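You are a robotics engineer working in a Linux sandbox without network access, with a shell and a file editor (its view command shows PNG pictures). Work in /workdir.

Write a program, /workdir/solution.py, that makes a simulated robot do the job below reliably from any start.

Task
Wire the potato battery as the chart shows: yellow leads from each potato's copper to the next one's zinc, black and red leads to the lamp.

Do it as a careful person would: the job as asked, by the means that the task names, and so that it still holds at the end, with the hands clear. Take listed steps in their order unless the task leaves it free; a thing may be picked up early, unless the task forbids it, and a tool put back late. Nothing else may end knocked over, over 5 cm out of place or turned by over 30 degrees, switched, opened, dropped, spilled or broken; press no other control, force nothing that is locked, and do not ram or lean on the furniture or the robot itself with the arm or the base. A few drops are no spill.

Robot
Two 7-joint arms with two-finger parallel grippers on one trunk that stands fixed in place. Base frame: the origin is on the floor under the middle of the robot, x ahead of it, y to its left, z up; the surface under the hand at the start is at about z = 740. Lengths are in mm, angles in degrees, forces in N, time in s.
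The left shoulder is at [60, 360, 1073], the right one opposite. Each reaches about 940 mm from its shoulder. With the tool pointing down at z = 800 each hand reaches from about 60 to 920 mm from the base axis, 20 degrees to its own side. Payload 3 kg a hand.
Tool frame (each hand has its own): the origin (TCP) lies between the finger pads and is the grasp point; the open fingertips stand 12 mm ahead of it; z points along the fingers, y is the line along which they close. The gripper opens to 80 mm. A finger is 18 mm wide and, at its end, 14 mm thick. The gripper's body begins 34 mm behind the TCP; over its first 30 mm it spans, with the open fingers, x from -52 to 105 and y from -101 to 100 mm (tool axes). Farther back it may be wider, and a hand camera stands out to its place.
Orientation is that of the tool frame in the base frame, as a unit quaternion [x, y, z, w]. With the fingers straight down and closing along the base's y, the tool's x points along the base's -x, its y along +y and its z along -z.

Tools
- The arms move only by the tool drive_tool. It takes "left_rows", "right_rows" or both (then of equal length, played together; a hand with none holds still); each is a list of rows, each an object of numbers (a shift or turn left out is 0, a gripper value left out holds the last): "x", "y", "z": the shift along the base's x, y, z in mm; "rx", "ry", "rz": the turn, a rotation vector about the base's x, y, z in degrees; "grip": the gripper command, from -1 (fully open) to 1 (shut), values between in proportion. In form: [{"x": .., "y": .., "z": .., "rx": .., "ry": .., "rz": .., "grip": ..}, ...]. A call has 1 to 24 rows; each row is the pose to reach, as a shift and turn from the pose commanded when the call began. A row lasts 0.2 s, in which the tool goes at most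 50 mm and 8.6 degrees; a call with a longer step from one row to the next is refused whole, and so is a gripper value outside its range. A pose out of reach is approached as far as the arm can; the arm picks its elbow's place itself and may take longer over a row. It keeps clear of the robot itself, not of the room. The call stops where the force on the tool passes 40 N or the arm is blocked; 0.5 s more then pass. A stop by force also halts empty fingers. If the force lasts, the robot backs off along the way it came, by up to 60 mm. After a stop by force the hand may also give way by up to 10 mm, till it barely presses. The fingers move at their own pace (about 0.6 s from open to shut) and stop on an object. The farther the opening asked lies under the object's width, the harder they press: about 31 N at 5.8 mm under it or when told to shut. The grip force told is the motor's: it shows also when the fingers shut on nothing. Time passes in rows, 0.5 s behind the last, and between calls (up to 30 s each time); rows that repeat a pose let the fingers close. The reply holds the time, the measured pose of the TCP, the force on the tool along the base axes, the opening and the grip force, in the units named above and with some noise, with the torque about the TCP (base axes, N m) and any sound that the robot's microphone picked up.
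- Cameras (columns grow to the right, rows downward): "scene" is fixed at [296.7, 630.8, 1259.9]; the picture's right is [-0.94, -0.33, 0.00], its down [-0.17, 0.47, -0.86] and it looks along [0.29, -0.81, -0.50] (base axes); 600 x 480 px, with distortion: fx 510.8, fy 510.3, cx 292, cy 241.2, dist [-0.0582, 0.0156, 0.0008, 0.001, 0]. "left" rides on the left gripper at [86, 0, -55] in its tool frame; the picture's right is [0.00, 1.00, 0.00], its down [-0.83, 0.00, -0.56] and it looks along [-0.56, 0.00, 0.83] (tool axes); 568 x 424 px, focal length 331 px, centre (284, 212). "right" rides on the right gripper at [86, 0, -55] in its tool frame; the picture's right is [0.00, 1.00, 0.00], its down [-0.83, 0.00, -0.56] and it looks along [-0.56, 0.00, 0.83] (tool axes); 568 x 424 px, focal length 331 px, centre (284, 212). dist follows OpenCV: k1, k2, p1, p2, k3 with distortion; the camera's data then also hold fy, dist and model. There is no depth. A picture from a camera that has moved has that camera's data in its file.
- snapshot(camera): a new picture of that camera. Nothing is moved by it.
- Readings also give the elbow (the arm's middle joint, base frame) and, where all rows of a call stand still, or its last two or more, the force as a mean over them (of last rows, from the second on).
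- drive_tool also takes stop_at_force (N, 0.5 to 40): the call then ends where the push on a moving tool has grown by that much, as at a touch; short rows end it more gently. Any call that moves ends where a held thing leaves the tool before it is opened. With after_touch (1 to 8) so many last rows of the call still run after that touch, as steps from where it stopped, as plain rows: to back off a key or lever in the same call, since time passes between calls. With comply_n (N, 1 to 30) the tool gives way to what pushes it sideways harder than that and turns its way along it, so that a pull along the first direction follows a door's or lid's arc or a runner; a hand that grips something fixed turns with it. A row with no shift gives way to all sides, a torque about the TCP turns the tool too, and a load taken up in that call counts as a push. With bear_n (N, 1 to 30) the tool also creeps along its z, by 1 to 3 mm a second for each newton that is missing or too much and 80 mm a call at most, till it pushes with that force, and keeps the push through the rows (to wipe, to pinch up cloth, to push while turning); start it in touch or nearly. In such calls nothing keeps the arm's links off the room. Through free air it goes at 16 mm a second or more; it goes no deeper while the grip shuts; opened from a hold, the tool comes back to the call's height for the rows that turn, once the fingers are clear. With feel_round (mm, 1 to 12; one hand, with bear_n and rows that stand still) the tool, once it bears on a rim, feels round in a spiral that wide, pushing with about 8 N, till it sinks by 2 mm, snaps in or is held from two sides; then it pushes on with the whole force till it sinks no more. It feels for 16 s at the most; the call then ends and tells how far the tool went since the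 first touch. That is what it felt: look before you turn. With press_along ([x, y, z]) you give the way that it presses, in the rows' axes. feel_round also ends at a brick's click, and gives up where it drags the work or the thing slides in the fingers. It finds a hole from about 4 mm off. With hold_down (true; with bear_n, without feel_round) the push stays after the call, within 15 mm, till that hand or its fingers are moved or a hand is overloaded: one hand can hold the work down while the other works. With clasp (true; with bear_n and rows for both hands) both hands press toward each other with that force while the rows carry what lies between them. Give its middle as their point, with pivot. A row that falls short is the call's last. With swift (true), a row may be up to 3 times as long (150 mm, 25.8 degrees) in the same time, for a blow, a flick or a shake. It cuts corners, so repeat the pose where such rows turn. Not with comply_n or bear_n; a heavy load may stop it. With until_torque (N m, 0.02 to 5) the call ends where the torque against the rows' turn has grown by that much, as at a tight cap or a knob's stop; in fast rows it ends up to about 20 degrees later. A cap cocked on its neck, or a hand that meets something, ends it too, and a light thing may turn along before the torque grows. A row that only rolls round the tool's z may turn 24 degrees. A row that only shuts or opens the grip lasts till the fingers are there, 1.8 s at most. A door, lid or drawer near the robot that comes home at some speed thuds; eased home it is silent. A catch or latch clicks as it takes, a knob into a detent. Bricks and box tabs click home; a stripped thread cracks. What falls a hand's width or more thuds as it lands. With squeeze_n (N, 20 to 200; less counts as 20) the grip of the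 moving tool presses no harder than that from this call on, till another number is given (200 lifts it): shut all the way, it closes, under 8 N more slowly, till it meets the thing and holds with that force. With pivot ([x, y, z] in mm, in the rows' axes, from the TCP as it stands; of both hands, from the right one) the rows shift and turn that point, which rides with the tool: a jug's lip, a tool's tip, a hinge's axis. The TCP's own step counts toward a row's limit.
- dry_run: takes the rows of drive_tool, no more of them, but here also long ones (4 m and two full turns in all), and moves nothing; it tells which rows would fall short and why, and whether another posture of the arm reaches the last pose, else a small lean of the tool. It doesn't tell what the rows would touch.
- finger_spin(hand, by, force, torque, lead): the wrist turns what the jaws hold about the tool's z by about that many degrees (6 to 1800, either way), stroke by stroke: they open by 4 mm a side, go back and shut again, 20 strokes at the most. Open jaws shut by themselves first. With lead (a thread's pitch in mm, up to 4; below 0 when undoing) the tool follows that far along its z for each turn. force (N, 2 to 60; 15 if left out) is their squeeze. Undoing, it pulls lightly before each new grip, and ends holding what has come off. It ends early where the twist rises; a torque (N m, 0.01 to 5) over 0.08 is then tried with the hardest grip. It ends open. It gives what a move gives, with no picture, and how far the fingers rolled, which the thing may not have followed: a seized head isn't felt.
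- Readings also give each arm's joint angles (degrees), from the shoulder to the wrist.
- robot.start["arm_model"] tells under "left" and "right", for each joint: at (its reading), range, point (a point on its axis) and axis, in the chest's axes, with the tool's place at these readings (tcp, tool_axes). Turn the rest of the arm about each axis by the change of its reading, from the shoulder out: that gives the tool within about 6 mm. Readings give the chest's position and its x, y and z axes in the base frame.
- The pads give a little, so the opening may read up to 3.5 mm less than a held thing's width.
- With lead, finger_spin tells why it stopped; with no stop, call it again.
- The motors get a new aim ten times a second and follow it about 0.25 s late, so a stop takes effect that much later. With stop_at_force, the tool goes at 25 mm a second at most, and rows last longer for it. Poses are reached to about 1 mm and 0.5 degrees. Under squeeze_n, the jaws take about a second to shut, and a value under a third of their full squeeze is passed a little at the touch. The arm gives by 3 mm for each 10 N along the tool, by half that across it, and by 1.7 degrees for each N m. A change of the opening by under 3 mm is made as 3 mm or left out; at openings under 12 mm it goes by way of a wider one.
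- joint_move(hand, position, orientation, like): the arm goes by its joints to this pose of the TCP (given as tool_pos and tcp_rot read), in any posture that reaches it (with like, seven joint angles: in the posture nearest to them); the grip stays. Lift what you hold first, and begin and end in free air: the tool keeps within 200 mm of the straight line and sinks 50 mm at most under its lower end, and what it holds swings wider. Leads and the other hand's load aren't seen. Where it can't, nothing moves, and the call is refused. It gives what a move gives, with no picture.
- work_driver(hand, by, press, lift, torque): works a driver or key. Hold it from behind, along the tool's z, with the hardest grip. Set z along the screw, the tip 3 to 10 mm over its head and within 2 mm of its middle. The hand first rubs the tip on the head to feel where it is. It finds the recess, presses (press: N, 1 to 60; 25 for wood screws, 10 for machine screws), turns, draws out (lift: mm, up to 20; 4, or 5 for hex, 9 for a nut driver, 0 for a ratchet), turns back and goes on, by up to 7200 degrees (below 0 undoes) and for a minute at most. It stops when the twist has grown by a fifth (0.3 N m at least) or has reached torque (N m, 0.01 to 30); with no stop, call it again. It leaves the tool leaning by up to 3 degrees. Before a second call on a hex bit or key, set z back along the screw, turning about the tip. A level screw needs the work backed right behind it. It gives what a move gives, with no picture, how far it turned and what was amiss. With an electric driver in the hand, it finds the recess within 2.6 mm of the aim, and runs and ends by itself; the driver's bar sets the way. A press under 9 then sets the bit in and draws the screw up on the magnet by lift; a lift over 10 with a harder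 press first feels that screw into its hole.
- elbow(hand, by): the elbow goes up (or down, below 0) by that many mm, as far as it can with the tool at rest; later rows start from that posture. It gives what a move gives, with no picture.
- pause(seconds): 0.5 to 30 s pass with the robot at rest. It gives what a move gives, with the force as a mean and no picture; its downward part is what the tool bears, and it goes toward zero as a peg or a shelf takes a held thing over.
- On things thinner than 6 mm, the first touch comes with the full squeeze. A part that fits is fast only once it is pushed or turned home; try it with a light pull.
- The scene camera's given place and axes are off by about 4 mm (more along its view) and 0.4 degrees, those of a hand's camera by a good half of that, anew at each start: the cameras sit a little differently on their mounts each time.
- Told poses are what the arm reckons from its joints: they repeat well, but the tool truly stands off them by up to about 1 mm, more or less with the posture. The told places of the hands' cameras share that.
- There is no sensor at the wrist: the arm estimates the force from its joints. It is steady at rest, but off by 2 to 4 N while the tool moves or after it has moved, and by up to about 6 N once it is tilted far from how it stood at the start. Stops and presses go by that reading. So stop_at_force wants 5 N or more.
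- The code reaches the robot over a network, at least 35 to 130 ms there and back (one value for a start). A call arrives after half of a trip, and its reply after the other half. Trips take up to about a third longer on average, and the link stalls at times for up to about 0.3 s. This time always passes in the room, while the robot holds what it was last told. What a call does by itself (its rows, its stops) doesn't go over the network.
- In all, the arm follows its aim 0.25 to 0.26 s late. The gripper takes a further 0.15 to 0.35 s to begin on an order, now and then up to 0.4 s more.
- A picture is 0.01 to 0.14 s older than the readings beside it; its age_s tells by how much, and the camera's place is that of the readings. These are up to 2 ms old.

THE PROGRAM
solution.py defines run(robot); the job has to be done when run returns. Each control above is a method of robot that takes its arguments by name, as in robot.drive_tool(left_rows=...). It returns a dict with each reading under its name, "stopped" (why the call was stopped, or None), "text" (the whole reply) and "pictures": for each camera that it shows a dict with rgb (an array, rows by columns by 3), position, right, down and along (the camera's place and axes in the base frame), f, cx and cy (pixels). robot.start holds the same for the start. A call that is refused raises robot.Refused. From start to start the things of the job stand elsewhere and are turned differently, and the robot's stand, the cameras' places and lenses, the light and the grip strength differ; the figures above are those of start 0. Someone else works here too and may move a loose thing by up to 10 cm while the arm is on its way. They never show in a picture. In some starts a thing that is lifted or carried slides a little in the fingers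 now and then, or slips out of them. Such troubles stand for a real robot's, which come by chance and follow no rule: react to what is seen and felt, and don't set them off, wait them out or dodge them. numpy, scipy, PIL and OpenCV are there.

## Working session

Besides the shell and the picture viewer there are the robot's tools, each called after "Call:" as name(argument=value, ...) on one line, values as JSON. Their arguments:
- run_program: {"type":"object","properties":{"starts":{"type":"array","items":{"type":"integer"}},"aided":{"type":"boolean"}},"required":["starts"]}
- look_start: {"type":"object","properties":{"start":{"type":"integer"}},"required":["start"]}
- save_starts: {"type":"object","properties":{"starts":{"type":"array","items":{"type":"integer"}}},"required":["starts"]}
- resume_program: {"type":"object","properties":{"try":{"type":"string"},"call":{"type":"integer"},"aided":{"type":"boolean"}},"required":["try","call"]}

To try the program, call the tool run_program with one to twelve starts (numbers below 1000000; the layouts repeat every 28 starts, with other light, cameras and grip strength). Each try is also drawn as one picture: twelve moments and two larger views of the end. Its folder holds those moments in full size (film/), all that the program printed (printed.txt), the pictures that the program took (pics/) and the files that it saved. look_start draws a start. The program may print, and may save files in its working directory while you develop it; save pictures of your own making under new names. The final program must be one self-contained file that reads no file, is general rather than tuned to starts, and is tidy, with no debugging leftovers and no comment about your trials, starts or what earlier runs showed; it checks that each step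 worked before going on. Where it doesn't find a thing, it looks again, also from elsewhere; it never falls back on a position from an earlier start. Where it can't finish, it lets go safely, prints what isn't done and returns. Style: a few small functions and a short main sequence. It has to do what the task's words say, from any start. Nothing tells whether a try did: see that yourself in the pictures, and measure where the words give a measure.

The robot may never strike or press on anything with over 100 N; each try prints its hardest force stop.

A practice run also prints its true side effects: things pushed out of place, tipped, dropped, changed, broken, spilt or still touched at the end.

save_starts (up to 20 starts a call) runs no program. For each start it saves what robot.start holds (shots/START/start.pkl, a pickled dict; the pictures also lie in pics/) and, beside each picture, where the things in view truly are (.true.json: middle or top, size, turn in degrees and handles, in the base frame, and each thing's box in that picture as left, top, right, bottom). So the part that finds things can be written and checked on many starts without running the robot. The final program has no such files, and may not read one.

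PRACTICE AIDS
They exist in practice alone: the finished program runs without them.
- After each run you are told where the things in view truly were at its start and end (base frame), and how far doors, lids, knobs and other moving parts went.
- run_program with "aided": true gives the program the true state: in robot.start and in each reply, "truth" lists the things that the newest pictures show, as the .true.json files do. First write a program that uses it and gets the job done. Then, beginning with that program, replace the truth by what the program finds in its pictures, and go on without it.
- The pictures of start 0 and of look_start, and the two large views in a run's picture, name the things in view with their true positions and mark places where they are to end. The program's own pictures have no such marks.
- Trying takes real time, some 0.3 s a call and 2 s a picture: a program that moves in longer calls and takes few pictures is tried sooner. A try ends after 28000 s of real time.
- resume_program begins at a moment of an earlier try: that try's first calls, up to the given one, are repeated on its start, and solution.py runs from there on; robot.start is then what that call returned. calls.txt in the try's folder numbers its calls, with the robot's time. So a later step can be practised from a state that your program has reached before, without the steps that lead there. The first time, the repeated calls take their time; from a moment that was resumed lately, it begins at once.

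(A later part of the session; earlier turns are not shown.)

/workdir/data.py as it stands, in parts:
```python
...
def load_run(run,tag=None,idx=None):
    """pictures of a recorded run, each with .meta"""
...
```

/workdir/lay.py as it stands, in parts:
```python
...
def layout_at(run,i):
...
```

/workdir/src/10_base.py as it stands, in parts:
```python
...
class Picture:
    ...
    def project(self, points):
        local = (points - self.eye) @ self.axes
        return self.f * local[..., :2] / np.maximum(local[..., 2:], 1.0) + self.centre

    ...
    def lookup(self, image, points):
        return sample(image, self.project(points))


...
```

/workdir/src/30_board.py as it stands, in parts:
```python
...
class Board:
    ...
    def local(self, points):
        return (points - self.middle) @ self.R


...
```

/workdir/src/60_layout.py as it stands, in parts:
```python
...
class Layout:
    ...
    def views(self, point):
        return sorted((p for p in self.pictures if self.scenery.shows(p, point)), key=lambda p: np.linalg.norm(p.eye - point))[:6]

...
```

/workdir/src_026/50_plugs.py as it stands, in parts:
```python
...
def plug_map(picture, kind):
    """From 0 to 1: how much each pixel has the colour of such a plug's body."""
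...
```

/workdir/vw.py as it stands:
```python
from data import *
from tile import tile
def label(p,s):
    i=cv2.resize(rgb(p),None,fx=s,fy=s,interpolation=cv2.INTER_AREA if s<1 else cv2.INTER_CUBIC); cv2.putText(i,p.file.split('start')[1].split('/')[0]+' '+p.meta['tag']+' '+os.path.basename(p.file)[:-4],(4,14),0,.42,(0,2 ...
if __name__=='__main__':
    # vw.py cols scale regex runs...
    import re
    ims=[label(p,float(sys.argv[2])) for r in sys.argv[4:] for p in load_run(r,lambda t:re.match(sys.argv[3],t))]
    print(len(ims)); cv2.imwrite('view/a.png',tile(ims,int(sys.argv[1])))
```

View /workdir/view/a.png

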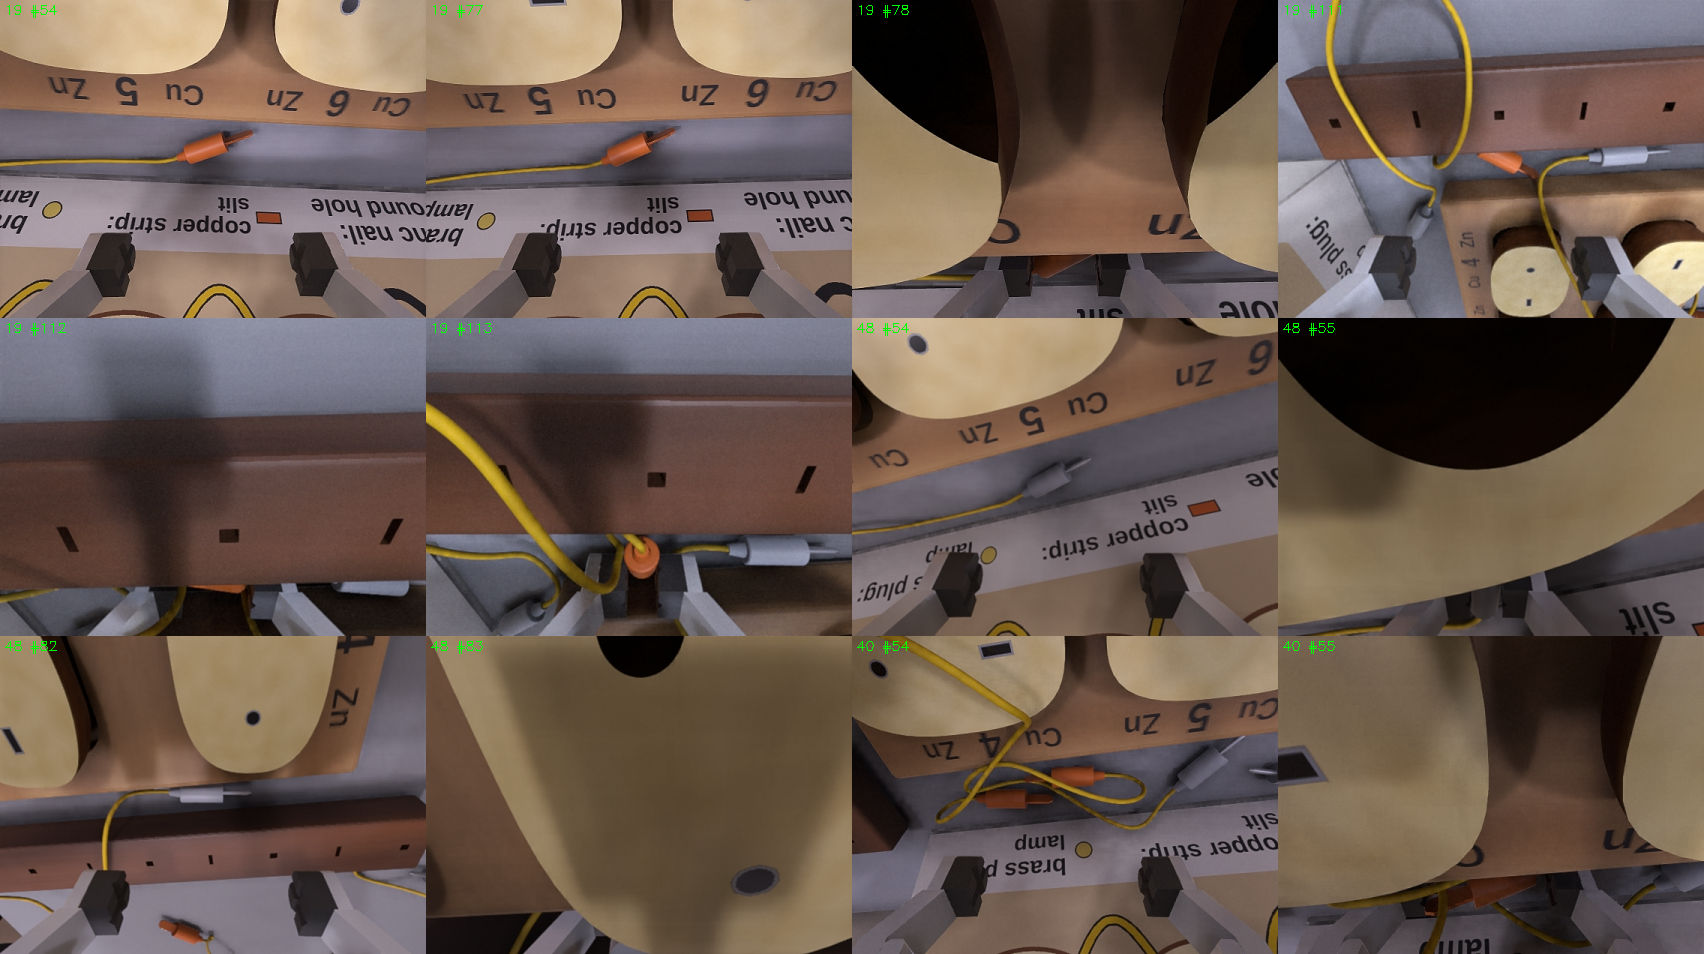

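```bash
cd /workdir && python - <<'E'
from lay import *
for i,k in ((54,40),(77,60)):
    p=load_run('runs/031_start19',idx={i})[0]; job=layout_at('runs/031_start19',k)
    pl=min(job.layout.plugs,key=lambda q:np.linalg.norm(job.scenery.board.local(q.middle)[:2]-[128,42])); P=pl.at(np.array([-8.,0,8]))
    print(job.scenery.board.local(pl.middle),p.project(P).round(),p.lookup(p.warm,P),p.lookup(p.yellow,P),p.lookup(p.light,P),p.lookup(plug_map(p,'copper'),P),p.tint)
    q=job.layout.views(pl.middle)[0]; print(q.lookup(q.warm,P),q.lookup(q.yellow,P),q.lookup(q.light,P))
E
```

```text
[130.28  37.26 -40.32] [[261. 203.]
 [275. 199.]
 [289. 194.]] [0.42 0.41 0.46] [0.28 0.29 0.31] [5.01 5.01 4.94] [0.19 0.21 0.39] [0.04 0.   0.11]
[0.48 0.5  0.51] [0.41 0.42 0.43] [4.97 4.91 4.89]
[130.59  37.22 -41.27] [[257. 206.]
 [271. 200.]
 [286. 193.]] [0.47 0.44 0.43] [0.32 0.32 0.32] [4.78 4.92 4.97] [0.46 0.37 0.36] [0.04 0.   0.11]
[0.49 0.48 0.52] [0.4  0.39 0.4 ] [4.96 4.94 4.87]
```

```bash
cd /workdir && ls && wc -l src/*.py && cat build.sh && cat mk.sh
```

```text
__pycache__
build.sh
d1.py
data.py
dev.py
devlib.py
ed.py
held.pkl
ho.py
io_.py
kin.py
lay.py
m1.py
mk.sh
mkheld.py
mon.sh
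ortho.py
pics
recal.py
runs
shots
sm.py
sn1.py
solution.py
src
src_021
src_026
start0
strips.pkl
t1.py
t10.py
t11.py
t12.py
t13.py
t14.py
t15.py
t16.py
t17.py
t18.py
t19.py
t2.py
t20.py
t21.py
t22.py
t23.pkl
t23.py
t24.py
t25.py
t26.py
t27.py
t28.py
t29.py
t3.py
t30.py
t31.py
t4.py
t40.py
t41.py
t42.py
t5.py
t6.py
t7.py
t8.py
t9.py
t_cal.py
t_cal2.py
tile.py
tl.py
truth.py
vi.py
view
vr.py
vw.py
  177 src/10_base.py
  180 src/20_motion.py
  188 src/30_board.py
   86 src/40_cords.py
  191 src/50_plugs.py
   44 src/55_hanging.py
  123 src/60_layout.py
  151 src/70_grasp.py
  150 src/75_take.py
  218 src/80_pass.py
  130 src/85_insert.py
  244 src/95_main.py
 1882 total
#!/bin/bash
# build.sh dev | final
cd /workdir
if [ "$1" = final ]; then cat src/*.py | grep -v '# dev$' > solution.py
else (cat src/*.py; echo; echo; echo "import pickle"; sed -n '/^np.set_printoptions/,$p' devlib.py) > solution.py; fi
python -m pyflakes solution.py 2>/dev/null; python -c "import ast;ast.parse(open('solution.py').read())"; wc -l solution.py
#!/bin/bash
# mk.sh snippet.py : dev build + snippet (which redefines run)
cd /workdir; ./build.sh dev >/dev/null; cat $1 >> solution.py; python -c "import ast;ast.parse(open('solution.py').read())"
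```

```bash
cd /workdir && cat src/10_base.py src/20_motion.py
```

```text
"""Wire the potato battery.

Each lead is lifted off the table, its plugs are passed from hand to hand until one
hand holds them along their axis, and they are pushed into their holes under sight.
Lengths are in mm; poses are (position, rotation matrix) in the base frame.
"""
import functools
import itertools

import cv2
import numpy as np
from scipy import ndimage, optimize, stats
from scipy.sparse import csgraph
from scipy.spatial import cKDTree
from scipy.spatial.transform import Rotation

X, Y, Z = np.eye(3)
HANDS = ("left", "right")
SIDE = {"left": 1, "right": -1}
OTHER = {"left": "right", "right": "left"}
CAMERA_AT, CAMERA_PITCH = np.array([86.0, 0.0, -55.0]), 34.0
PADS = np.array([[0.0, -45.0, 2.0], [0.0, 45.0, 2.0]])
WRIST, EASY_REACH, PLAIN_POSTURE = 207.0, 765.0, [-30, -30, 0, 150, 0, 60, -30]

TABLE, POTATO_TOP, RACK_TOP = 740.0, 47.5, 27.5
POTATOES = [(x, y) for x in (-45, 45) for y in (98, 0, -98)]
HOLES = {"1Zn": (-45, 118, 0), "1Cu": (-45, 78, 0), "2Zn": (-45, 20, 0), "2Cu": (-45, -20, 0),
         "3Zn": (-45, -78, 0), "3Cu": (-45, -118, 0), "4Zn": (45, -118, 0), "4Cu": (45, -78, 0),
         "5Zn": (45, -20, 0), "5Cu": (45, 20, 0), "6Zn": (45, 78, 0), "6Cu": (45, 118, 0),
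         "black socket": (-45, 187.2, 4), "red socket": (45, 187.2, 4)}
LEADS = [("yellow", {"copper": f"{n}Cu", "zinc": f"{n + 1}Zn"}) for n in range(1, 6)]
LEADS += [("black", {"zinc": "1Zn", "black": "black socket"}), ("red", {"copper": "6Cu", "red": "red socket"})]
USUAL_TINT = np.array([0.04, 0.0, 0.11])
COLOURS = ("yellow", "black", "red")
LAMP_LEAD = {"zinc": "black", "copper": "red"}
BODY, RADIUS, TIP, SLEEVE, CORD = 26.0, 6.5, 18.0, 7.0, 290.0
REACH, GRIP_APART, V_PITCH, PATIENCE = BODY / 2 + TIP, 22.5, 50.0, 24


class Setback(Exception):
    """A step did not work out; the lead in work is begun anew."""


class LostFromSight(Setback):
    """A plug is not where it was seen a moment ago."""


# ---------------------------------------------------------------- geometry

def unit(v):
    v = np.asarray(v, float)
    return v / (np.linalg.norm(v, axis=-1, keepdims=True) + 1e-12)


def turn(axis, degrees):
    return Rotation.from_rotvec(unit(axis) * np.radians(degrees)).as_matrix()


def rotvec(R):
    return np.degrees(Rotation.from_matrix(R).as_rotvec())


def angle(a, b):
    return np.degrees(np.arccos(np.clip(unit(a) @ unit(b), -1, 1)))


def level_with(a, b):
    """The smallest turn that takes one direction to another."""
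    return turn(np.cross(a, b) + 1e-9 * X, angle(a, b))


def frame(z, x):
    """Tool axes with the fingers along z and the camera's side towards x."""
    z = unit(z)
    x = unit(x - z * (x @ z))
    return np.column_stack([x, np.cross(z, x), z])


def viewpoint(eye, target, up):
    """The tool pose that puts the hand's camera at eye, looking at target."""
    R = frame(target - eye, up) @ turn(Y, CAMERA_PITCH)
    return eye - R @ CAMERA_AT, R


def grid(xs, ys, z):
    return np.stack(np.broadcast_arrays(xs[:, None], ys[None, :], float(z)), -1)


def box_points(xs, ys, zs):
    return np.array(list(itertools.product(xs, ys, zs)), float)


def sample(image, uv, nearest=False):
    """The image's values at the pixels uv (any shape); zero outside."""
    flat = np.asarray(uv, np.float32).reshape(-1, 2)
    count = len(flat)
    flat = np.resize(flat, (count // 1024 + 1, 1024, 2))
    out = cv2.remap(image, flat, None, cv2.INTER_NEAREST if nearest else cv2.INTER_LINEAR)
    return out.reshape((-1,) + image.shape[2:])[:count].reshape(uv.shape[:-1] + image.shape[2:])


@functools.lru_cache(maxsize=8)
def beside_fingers(shape, opening):
    """One where a hand's camera sees past its own fingers."""
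    down, across = np.indices(shape) - np.array(shape)[:, None, None] / 2
    return np.float32((down < 80) | (np.abs(across) < 1.55 * opening - 6))


def kept(make):
    """Keeps a map with values from 0 to 1 with its picture, in bytes."""
    @functools.wraps(make)
    def get(picture, *arguments):
        if (make, arguments) not in picture.maps:
            picture.maps[make, arguments] = np.uint8(np.clip(make(picture, *arguments), 0, 1) * 255)
        return picture.maps[make, arguments] * np.float32(1 / 255)

    return get


@functools.lru_cache(maxsize=7)
def logarithm(picture, tint):
    """A picture's colours on a logarithmic scale, without the camera's cast."""
    return cv2.LUT(picture.rgb, np.float32(np.log(np.arange(256.0) + 10)[:, None, None] - tint))


class Picture:
    """A picture of a hand's camera, placed by the hand's pose and the camera's calibration."""

    def __init__(self, data, hand, pose, opening, correction, tint):
        self.hand, self.pose, self.tint, self.rgb, self.maps = hand, pose, tint, data["rgb"], {}
        self.f, self.centre = data["f"], np.array([data["cx"], data["cy"]]) - 0.5
        self.told = np.column_stack([data["right"], data["down"], data["along"]])
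        self.clear = beside_fingers(self.rgb.shape[:2], round(opening))
        self.correct(correction)

    def correct(self, correction):
        self.eye = self.pose[0] + self.pose[1] @ CAMERA_AT + self.told @ correction[:3]
        self.axes = self.told @ Rotation.from_rotvec(np.radians(correction[3:])).as_matrix()

    @property
    def log(self):
        return logarithm(self, tuple(self.tint))

    @property
    def light(self):
        return cv2.transform(self.log, np.full((1, 3), 1 / 3))

    @property
    def warm(self):
        """Red over green; grey has none of it."""
        return self.log[..., 0] - self.log[..., 1]

    @property
    def yellow(self):
        """Green over blue; grey has none of it."""
        return self.log[..., 1] - self.log[..., 2]

    def project(self, points):
        local = (points - self.eye) @ self.axes
        return self.f * local[..., :2] / np.maximum(local[..., 2:], 1.0) + self.centre

    def ray(self, uv):
        xy = (np.asarray(uv, float) - self.centre) / self.f
        return unit(np.concatenate([xy, np.ones_like(xy[..., :1])], -1) @ self.axes.T)

    def on_level(self, uv, z):
        ray = self.ray(uv)
        return self.eye + ray * ((z - self.eye[2]) / ray[..., 2])[..., None]

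    def lookup(self, image, points):
        return sample(image, self.project(points))


def share(pictures, test, points):
    """For each point, the share of the pictures that show it in which it passes a colour test."""
    seen = sum(p.lookup(p.clear, points) for p in pictures)
    return sum(p.lookup(p.clear * test(p), points) for p in pictures) / np.maximum(seen, 1)


# ---------------------------------------------------------------- the arms

class Arm:
    """One arm's kinematics, to tell ahead whether its joints allow a way."""

    def __init__(self, start, hand):
        model, chest = start["arm_model"][hand], np.array(start["chest axes"]).T
        origin = np.array(start["chest position"])
        self.zero, self.range = np.radians(model["at"]), np.radians(model["range"])
        self.points, self.axes = model["point"] @ chest.T + origin, model["axis"] @ chest.T
        self.tcp, self.tool = chest @ model["tcp"] + origin, chest @ np.array(model["tool_axes"]).T

    def forward(self, joints):
        R, shift, points, axes = np.eye(3), np.zeros(3), [], []
        turns = Rotation.from_rotvec(self.axes * (joints - self.zero)[:, None]).as_matrix()
        for point, axis, M in zip(self.points, self.axes, turns):
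            points.append(R @ point + shift)
            axes.append(R @ axis)
            shift, R = shift + R @ (point - M @ point), R @ M
        return R @ self.tcp + shift, R @ self.tool, np.array(points), np.array(axes)

    def follow(self, joints, poses):
        """The joints at the end of a way, and the least room (degrees) that they have on its second half."""
        low, high = self.range.T
        room = []
        for position, R in poses:
            for _ in range(4):
                at, tool, points, axes = self.forward(joints)
                error = np.r_[(position - at) / 300, np.radians(rotvec(R @ tool.T))]
                J = np.r_[np.cross(axes, at - points).T / 300, axes.T]
                inverse = J.T @ np.linalg.inv(J @ J.T + 1e-3 * np.eye(6))
                strain = (2 * joints - low - high) / (high - low)
                step = inverse @ error - (np.eye(7) - inverse @ J) @ (0.1 * strain ** 5)
                joints = np.clip(joints + step * min(1, 0.4 / np.abs(step).max()), low, high)
            spare = np.minimum(joints - low - np.radians([0, 0, 0, 20, 0, 0, 0]), high - joints)
            room.append(np.degrees(spare.min()) - 300 * np.linalg.norm(error))
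        return joints, min(room[len(room) // 2:])

    def plan(self, joints, start, goal):
        """The better of the two ways round for the wrist: (way, joints at its end, room)."""
        swing = unit(np.cross(start[1][:, 2], goal[1][:, 2]) + 1e-9 * X), angle(start[1][:, 2], goal[1][:, 2])
        roll = rotvec((turn(*swing) @ start[1]).T @ goal[1])[2]
        options = []
        for twist in (roll, roll - 360 * np.sign(roll)):
            way = Way(start, goal[0] - start[0], swing, twist)
            count = 2 + int(max(way.length / 100, way.turned / 20))
            options.append((way, *self.follow(joints, [way.at(t) for t in np.linspace(0, 1, count + 1)[1:]])))
            if options[-1][2] > 8 or abs(roll) < 25:
                break
        return max(options, key=lambda option: option[2])


class Way:
    """A straight move, along which the tool swings its axis over and rolls about it."""

    def __init__(self, start, shift, swing, twist):
        self.start, self.shift, self.swing, self.twist = start, shift, swing, twist
        self.length, self.turned = np.linalg.norm(shift), np.hypot(swing[1], twist)

    def at(self, t):
        return self.start[0] + t * self.shift, turn(self.swing[0], t * self.swing[1]) @ self.start[1] @ turn(Z, t * self.twist)


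class Rig:
    """The robot, with its last readings and its cameras' calibration."""

    def __init__(self, robot):
        self.robot, self.state = robot, robot.start
        self.arms = {hand: Arm(robot.start, hand) for hand in HANDS}
        self.correction = {hand: np.zeros(6) for hand in HANDS}
        self.tint = {hand: USUAL_TINT for hand in HANDS}
        self.aim = {hand: self.pose(hand) for hand in HANDS}
        self.shut, self.snaps = dict.fromkeys(HANDS, False), 0

    def pose(self, hand):
        return np.array(self.state[hand + "_tool_pos"]), Rotation.from_quat(self.state[hand + "_tcp_rot"]).as_matrix()

    def joints(self, hand):
        return np.radians(self.state[hand + "_joint angles"])

    def width(self, hand):
        return self.state[hand + "_grip_width"]

    def force(self, hand):
        return np.array(self.state[hand + "_contact_force"])

    def stretch(self, hand, pose):
        """How far a pose puts the wrist from the shoulder."""
        return np.linalg.norm(pose[0] - WRIST * pose[1][:, 2] - self.arms[hand].points[1])

    def within_reach(self, hand, pose):
        """The pose, drawn level towards the shoulder as far as the arm needs."""
        inward = unit((self.arms[hand].points[1] - pose[0]) * [1, 1, 0])
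        return pose[0] + inward * 1.15 * max(self.stretch(hand, pose) - EASY_REACH, 0), pose[1]

    def plan(self, hand, goal):
        return self.arms[hand].plan(self.joints(hand), self.aim[hand], goal)

    def hear(self, reply, moved=()):
        """Keeps a reply. After a stop, the next rows count from where the hands stand."""
        self.state = reply
        self.snaps += "snap" in reply["text"]
        log_reply(self)  # dev
        if reply["stopped"] or "out of reach" in reply["text"]:
            for hand in HANDS:
                if hand in moved or np.linalg.norm(self.pose(hand)[0] - self.aim[hand][0]) > 2.5:
                    self.aim[hand] = self.pose(hand)
        return reply["stopped"]

    def rows(self, poses):
        def row(hand, position, R):
            step = np.r_[position - self.aim[hand][0], rotvec(R @ self.aim[hand][1].T)]
            return dict(zip(("x", "y", "z", "rx", "ry", "rz"), step.tolist()))

        return {hand + "_rows": [row(hand, *pose) for pose in path] for hand, path in poses.items()}

    def drive(self, poses, **options):
        """One call through the listed poses of each hand; tells why it stopped, if it did."""
        reply = self.robot.drive_tool(**self.rows(poses), **options)
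        self.aim.update({hand: path[-1] for hand, path in poses.items()})
        return self.hear(reply, poses)

    def move(self, goals, step=45.0, again=True):
        """Takes the hands to their goals together, starting and ending gently; an arm that falls short raises its elbow and goes on."""
        ways = {hand: self.plan(hand, goal)[0] for hand, goal in goals.items()}
        rows = max(max(way.length / step, way.turned / 7.5) for way in ways.values())
        count = int(rows + (1.9 if rows > 1 else 1))
        pace = np.ones(count)
        pace[[0, -1]] = 0.55
        times = np.cumsum(pace) / pace.sum()
        for part in np.array_split(times, (count - 1) // 22 + 1):
            stopped = self.drive({hand: [way.at(t) for t in part] for hand, way in ways.items()})
            short = [hand for hand, way in ways.items() if self.missed(hand, way.at(part[-1]))]
            if stopped or (short and not again):
                raise Setback(f"a move fell short ({stopped or 'out of reach'})")
            if short:
                self.hear(self.robot.elbow(hand=short[0], by=300), short)
                return self.move(goals, step, again=False)

    def unwind(self, hand, pose):
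        """Goes to a pose by the joints, into the arm's plain posture with the elbow on top."""
        self.hear(self.robot.joint_move(hand=hand, position=pose[0].tolist(), like=PLAIN_POSTURE,
                                        orientation=Rotation.from_matrix(pose[1]).as_quat().tolist()))
        self.aim[hand] = self.pose(hand)

    def can_go(self, hand, stations):
        """Whether the joints have room on the way through the stations, and the robot finds it in reach."""
        joints, pose, path = self.joints(hand), self.aim[hand], []
        for goal in stations:
            way, joints, room = self.arms[hand].plan(joints, pose, goal)
            pose, path = goal, path + [way.at(t) for t in (1 / 3, 2 / 3, 1)]
            if room < 4:
                return False
        return "fall short" not in self.robot.dry_run(**self.rows({hand: path}))["text"]

    def missed(self, hand, goal):
        position, R = self.pose(hand)
        return np.linalg.norm(position - goal[0]) > 6 or np.linalg.norm(rotvec(R @ goal[1].T)) > 4

    def shift(self, hand, by, step=45.0):
        position, R = self.aim[hand]
        self.move({hand: (position + by, R)}, step)

    def grip(self, hand, width):
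        self.shut[hand] = width == 0
        if self.hear(self.robot.drive_tool(**{hand + "_rows": [{"grip": max(1 - width / 40, -1)}]}), [hand]):
            raise Setback("the fingers met something")
        return self.width(hand)

    def has_plug(self, hand):
        return 9.5 < self.width(hand) < 14.5

    def wait(self, seconds):
        self.hear(self.robot.pause(seconds=seconds))

    def look(self, hand):
        data = self.robot.snapshot(camera=hand)["pictures"][hand]
        return Picture(data, hand, self.pose(hand), self.width(hand), self.correction[hand], self.tint[hand])
```

```bash
cd /workdir && cat src/30_board.py src/40_cords.py
```

```text
# ---------------------------------------------------------------- the board

def is_potato(picture):
    return (picture.yellow > 0.26) & (picture.warm < 0.17)


def rough_board(pictures):
    """The middle of the six potatoes, or None where they are not in view."""
    xs, ys = np.arange(250.0, 850, 2), np.arange(-500.0, 400, 2)
    seen = share(pictures, is_potato, grid(xs, ys, TABLE + POTATO_TOP))
    pattern = np.full((91, 161), -0.5, np.float32)
    for x, y in POTATOES:
        cv2.ellipse(pattern, (80 + y // 2, 45 + x // 2), (19, 13), 0, 0, 360, 1, -1)
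    match = cv2.filter2D(seen, -1, pattern, borderType=cv2.BORDER_CONSTANT)
    i, j = np.unravel_index(match.argmax(), match.shape)
    return np.array([xs[i], ys[j], TABLE + POTATO_TOP]) if match.max() > 0.4 * (pattern > 0).sum() else None


def find_hole(picture, near, reach):
    """The pixel of a potato's hole that lies within reach of a point, or None."""
    steps = np.arange(-reach - 7, reach + 7.1, 0.5)
    points = grid(steps + near[0], steps + near[1], near[2])
    patch = picture.lookup(picture.log, points)
    flesh = np.median(patch.reshape(-1, 3), 0)
    if patch.min() <= 0 or flesh[1] - flesh[2] < 0.2 or flesh[0] - flesh[1] > 0.2:
        return None
    change = patch - flesh
    weight = np.maximum(-2 * change.mean(2), (change[..., 2] - change[..., 1]) / 0.27)
    labels, count = ndimage.label(weight > 0.55)
    for label in range(1, count + 1):
        spot = labels == label
        if 30 < spot.sum() < 260 and not (spot[[0, -1]].any() or spot[:, [0, -1]].any()):
            mass = np.clip(weight - 0.3, 0, 0.5) * ndimage.binary_dilation(spot, iterations=2)
            middle = (points * mass[..., None]).sum((0, 1)) / mass.sum()
            if np.linalg.norm(middle - near) < reach:
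                return picture.project(middle)
    return None


def find_socket(picture, near, reach):
    """The pixel of a lamp's socket within reach of a point, by its concentric rings, or None."""
    steps, bearings = np.arange(-reach, reach + 0.1, 0.25), np.radians(np.arange(0, 360, 15))
    middles = grid(steps + near[0], steps + near[1], near[2]).reshape(-1, 3)
    rings = np.arange(1.0, 5.6, 0.5)[:, None, None] * np.column_stack([np.cos(bearings), np.sin(bearings), 0 * bearings])
    light = picture.lookup(picture.light, middles[:, None, None] + rings)
    roundness = light.mean(2).var(1) / (light.var((1, 2)) + 0.002)
    return picture.project(middles[roundness.argmax()]) if roundness.max() > 0.6 else None


def find_pads(pictures):
    """The pixels of the middles of an open hand's two dark pads."""
    grey = np.percentile([picture.rgb[300:].mean(2) for picture in pictures], 70, axis=0)
    dark = ndimage.binary_opening(grey < 0.6 * np.median(grey), np.ones((3, 3)))
    labels = ndimage.label(dark)[0]
    pads = [np.bincount(half[half > 0], minlength=1).argmax() for half in np.array_split(labels, 2, axis=1)]
    return np.array([ndimage.center_of_mass(ndimage.binary_fill_holes(labels == pad))[::-1] for pad in pads]) + [0, 300]


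class Board:
    """The board's place. Its own axes start in the middle of the potatoes' tops."""

    def __init__(self, middle, yaw=0.0):
        self.middle, self.R = middle, turn(Z, yaw)

    def point(self, local):
        return self.middle + np.asarray(local, float) @ self.R.T

    def local(self, points):
        return (points - self.middle) @ self.R


def calibrate(pictures, middle):
    """Fits the board's place and both cameras' mounts to the holes and the fingers' pads in the pictures."""
    holes = np.array([hole for name, hole in HOLES.items() if name[0].isdigit()], float)
    prior = np.r_[np.zeros(4), [0.05, 0.05, 0.05, 0.5, 0.5, 0.5] * 2]
    views = [[picture for picture in pictures if picture.hand == hand] for hand in HANDS]
    pads = [(own[0], own[0].pose[0] + PADS @ own[0].pose[1].T, find_pads(own)) for own in views]

    def apply(guess):
        corrections = dict(zip(HANDS, guess[4:].reshape(2, 6)))
        for picture in pictures:
            picture.correct(corrections[picture.hand])
        return Board(middle + guess[:3], guess[3]), corrections

    def misfit(guess, sightings):
        points = apply(guess)[0].point(holes)
        errors = [p.project(points[k]) - pixel for p, k, pixel in sightings] + [(p.project(at) - pixels).ravel() for p, at, pixels in pads] * 4
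        return np.concatenate(errors + [prior * guess])

    guess = np.zeros(16)
    for reach in (11, 7, 4):
        points = apply(guess)[0].point(holes)
        sightings = [(p, k, find_hole(p, point, reach)) for p in pictures for k, point in enumerate(points)]
        sightings = [sighting for sighting in sightings if sighting[2] is not None]
        if any(sum(p.hand == hand for p, _, _ in sightings) < 15 for hand in HANDS):
            raise Setback("too few of the board's holes were seen")
        guess = optimize.least_squares(misfit, guess, args=(sightings,), loss="soft_l1", f_scale=0.7).x
    return apply(guess)


def tint_of(pictures, board):
    """A camera's colour cast, judged by the potatoes."""
    points = board.point([(x, y, 0) for x, y in POTATOES])
    flesh = np.concatenate([(p.lookup(p.log, points) + p.tint)[p.lookup(p.clear, points) > 0.9] for p in pictures])
    return np.median(flesh - flesh[:, 1:2], 0) - [0.09, 0.0, -0.33]


class Scenery:
    """What stands on the table, as a map of heights over the board's axes."""
    XS, YS = np.arange(-340.0, 440, 2), np.arange(-620.0, 680, 2)

    def __init__(self, board, pictures):
        self.board, self.table = board, board.middle[2] - POTATO_TOP
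        self.x, self.y = x, y = np.meshgrid(self.XS, self.YS, indexing="ij")
        self.heights = np.full(x.shape, self.table, np.float32)
        self.add((np.abs(x) < 101) & (y > -158) & (y < 221), 20.5)
        self.add((np.abs(x) < 66) & (np.abs(y - 187) < 25), POTATO_TOP + 4)
        self.add(np.hypot(x, y - 187) < 10, POTATO_TOP + 20)
        for px, py in POTATOES:
            self.add(np.abs((x - px) / 29) ** 3 + np.abs((y - py) / 42) ** 3 < 1, POTATO_TOP)
        self.add(x > 285, 1000)
        self.rack_holes = np.concatenate([self.add_rack(pictures, 1, 6), self.add_rack(pictures, -1, 8)])
        self.add_chart(pictures)

    def add(self, where, height):
        self.heights = np.where(where, np.maximum(self.heights, self.table + height), self.heights).astype(np.float32)

    def level(self, height):
        return self.board.point(grid(self.XS, self.YS, height - POTATO_TOP))

    def add_rack(self, pictures, side, holes):
        """Finds the rack on one side of the board; returns its holes."""
        wood = share(pictures, lambda p: (p.warm > 0.17) & (p.warm < 0.6) & (p.yellow < 0.75 * p.warm + 0.05), self.level(RACK_TOP))
        wood *= (np.abs(self.y - 31 - 280 * side) < 95) & (np.abs(self.x) < 260)
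        half = np.array([20 * holes - 6, 21.5])

        def outline(x, y, yaw):
            return np.maximum(np.abs(x * np.cos(yaw) + y * np.sin(yaw)) - half[0], np.abs(y * np.cos(yaw) - x * np.sin(yaw)) - half[1])

        fits = []
        for yaw in np.radians(np.arange(-15, 15.1, 0.75)):
            distance = outline(*np.mgrid[-180:181:2, -80:81:2], yaw)
            match = cv2.filter2D(wood, -1, np.float32((distance < 0) - 0.5 * (distance < 8)))
            fits.append((match.max(), yaw, np.unravel_index(match.argmax(), match.shape)))
        _, yaw, cell = max(fits)
        self.add(outline(self.x - self.x[cell], self.y - self.y[cell], yaw) < 1, RACK_TOP)
        along = 40 * (np.arange(holes) - (holes - 1) / 2)[:, None] * [np.cos(yaw), np.sin(yaw), 0]
        return self.level(RACK_TOP)[cell] + along @ self.board.R.T

    def add_chart(self, pictures):
        """Finds the chart by the lower edge of its tan panel."""
        tan = share(pictures, lambda p: (p.yellow > 0.17) & (p.warm < 0.3), self.level(52)) > 0.5
        tan = ndimage.binary_opening(tan & (self.x > 118) & (np.abs(self.y - 31) < 330), np.ones((5, 9)))
        edge = np.where(tan.any(0), self.XS[tan.argmax(0)], np.inf)
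        if np.isfinite(edge).sum() < 100:
            raise Setback("the chart was not seen")
        inside = edge < np.percentile(edge[np.isfinite(edge)], 30) + 14
        slope, offset = stats.siegelslopes(edge[inside], self.YS[inside])
        first, last = self.YS[inside][[0, -1]]
        behind = self.x - (offset - 16 + slope * self.y)
        self.add((behind > 0) & (np.abs(self.y - (first + last) / 2) < 214), np.minimum(behind * 3.55 + 3, 310))

    def with_posts(self, tops):
        """The heights, with upright plugs that reach up to the given points."""
        heights = self.heights.copy()
        for top in tops:
            x, y, _ = self.board.local(top)
            heights[np.hypot(self.x - x, self.y - y) < RADIUS + 1] = top[2]
        return heights

    def height(self, points, heights=None):
        cells = (self.board.local(points)[..., 1::-1] - [self.YS[0], self.XS[0]]) / 2
        return np.maximum(sample(self.heights if heights is None else heights, cells, nearest=True), self.table)

    def is_hemmed_in(self, point):
        """Whether a point lies down between the board and the chart or a rack."""
        x, y, _ = self.board.local(point)
        return -130 < x < 160 and abs(y - 31) < 235 and point[2] < self.table + 20

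    def shows(self, picture, points):
        """Whether the picture has a free view of the points."""
        rise = (picture.eye - points) / np.maximum(picture.eye[2] - points[..., 2:], 20)
        free = picture.lookup(picture.clear, points) > 0.9
        for climb in (7, 18, 40):
            free &= self.height(points + climb * rise) < points[..., 2] + climb
        return free


# ---------------------------------------------------------------- cords

@kept
def cord_map(picture, colour):
    """From 0 to 1: how much each pixel looks like the middle of a cord of that colour."""
    if colour == "yellow":
        value = (picture.yellow - 1.2 * np.maximum(picture.warm - 0.2, 0)) / 0.3
    elif colour == "red":
        value = (picture.warm - 1.6 * np.maximum(picture.yellow, 0)) / 0.4
    else:
        value = -(picture.light + 1.5 * np.maximum(np.abs(picture.warm) + np.abs(picture.yellow) - 0.2, 0)) / 0.6
    value = cv2.GaussianBlur(value, (0, 0), 1.0)
    ridge = cv2.morphologyEx(value, cv2.MORPH_TOPHAT, cv2.getStructuringElement(cv2.MORPH_ELLIPSE, (13, 13)))
    if colour == "black":
        ridge *= np.abs(picture.warm) + np.abs(picture.yellow) < 0.3
    else:
        ridge *= value > 0.4
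    peak = cv2.dilate(ridge, np.ones((5, 5)))
    return ridge / np.maximum(peak, 0.7) * picture.clear


def sweep(pictures, maps, seeds, scenery, rise, pool):
    """Slides each picture's seed pixels along their rays till the other pictures' maps agree.

    Seeds within pool pixels of each other vote together. Returns the points and their scores.
    """
    found, scores = [np.zeros((0, 3))], [np.zeros(0)]
    for picture, pixels in zip(pictures, seeds):
        low = scenery.board.local(picture.on_level(pixels, scenery.table + 20))
        pixels = pixels[(np.abs(low[:, 0] - 35) < 275) & (np.abs(low[:, 1] - 30) < 500)]
        if not len(pixels):
            continue
        points = picture.on_level(pixels[:, None], scenery.table + rise)
        votes, seen = np.zeros((2,) + points.shape[:2])
        for other, image in zip(pictures, maps):
            if other is not picture and np.linalg.norm(other.eye - picture.eye) < 260:
                shown = scenery.shows(other, points)
                votes += shown * other.lookup(image, points)
                seen += shown
        score = votes / np.maximum(seen + 0.4, 2.4) * (points[..., 2] > scenery.height(points) - 2) - rise / 2000
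        near = np.linalg.norm(pixels[:, None] - pixels, axis=2) <= pool
        score = (2 * near @ score / near.sum(1, keepdims=True) + score) / 3
        best = np.arange(len(pixels)), score.argmax(1)
        rival = np.where(np.abs(rise - rise[best[1], None]) > (7 if pool else 25), score, 0).max(1)
        found.append(points[best])
        scores.append(score[best] * (score[best] > rival + 0.07))
    return np.concatenate(found), np.concatenate(scores)


def crest_pixels(image):
    crest = (image >= cv2.dilate(image, np.ones((1, 5)))) | (image >= cv2.dilate(image, np.ones((5, 1))))
    pixels = np.argwhere(crest & (image > 0.6))[:, ::-1]
    return pixels[np.unique(pixels // 3, axis=0, return_index=True)[1]]


def trace_cords(pictures, scenery, colour):
    """Points along the cords of one colour."""
    maps = [cord_map(picture, colour) for picture in pictures]
    rise = np.r_[np.arange(0.5, 60, 1.0), np.arange(60, 200, 2.0)]
    points, scores = sweep(pictures, maps, [crest_pixels(image) for image in maps], scenery, rise, 7)
    fittings = scenery.board.point([(-45, 186, 0), (0, 186, 8), (45, 186, 0)])
    on_table = np.abs(scenery.board.local(points)[:, 1] - 31) < 482
    return thin_out(points[(scores > 0.5) & on_table & (cKDTree(fittings).query(points)[0] > 17)])


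def thin_out(points):
    """Averages the points along each cord and drops stray ones."""
    if len(points) < 10:
        return np.zeros((0, 3))
    groups = [group for group in cKDTree(points).query_ball_point(points, 3.0) if len(group) > 2]
    points = np.array([points[group].mean(0) for group in groups]).reshape(-1, 3)
    points = points[np.unique(points // 2.5, axis=0, return_index=True)[1]]
    return points[piece_sizes(points) > 9]


def piece_sizes(points):
    """For each point, the number of points in its connected piece of cord."""
    _, piece = csgraph.connected_components(links(points))
    return np.bincount(piece)[piece]


def links(points, reach=7.0):
    tree = cKDTree(points)
    return tree.sparse_distance_matrix(tree, reach).tocsr()
```

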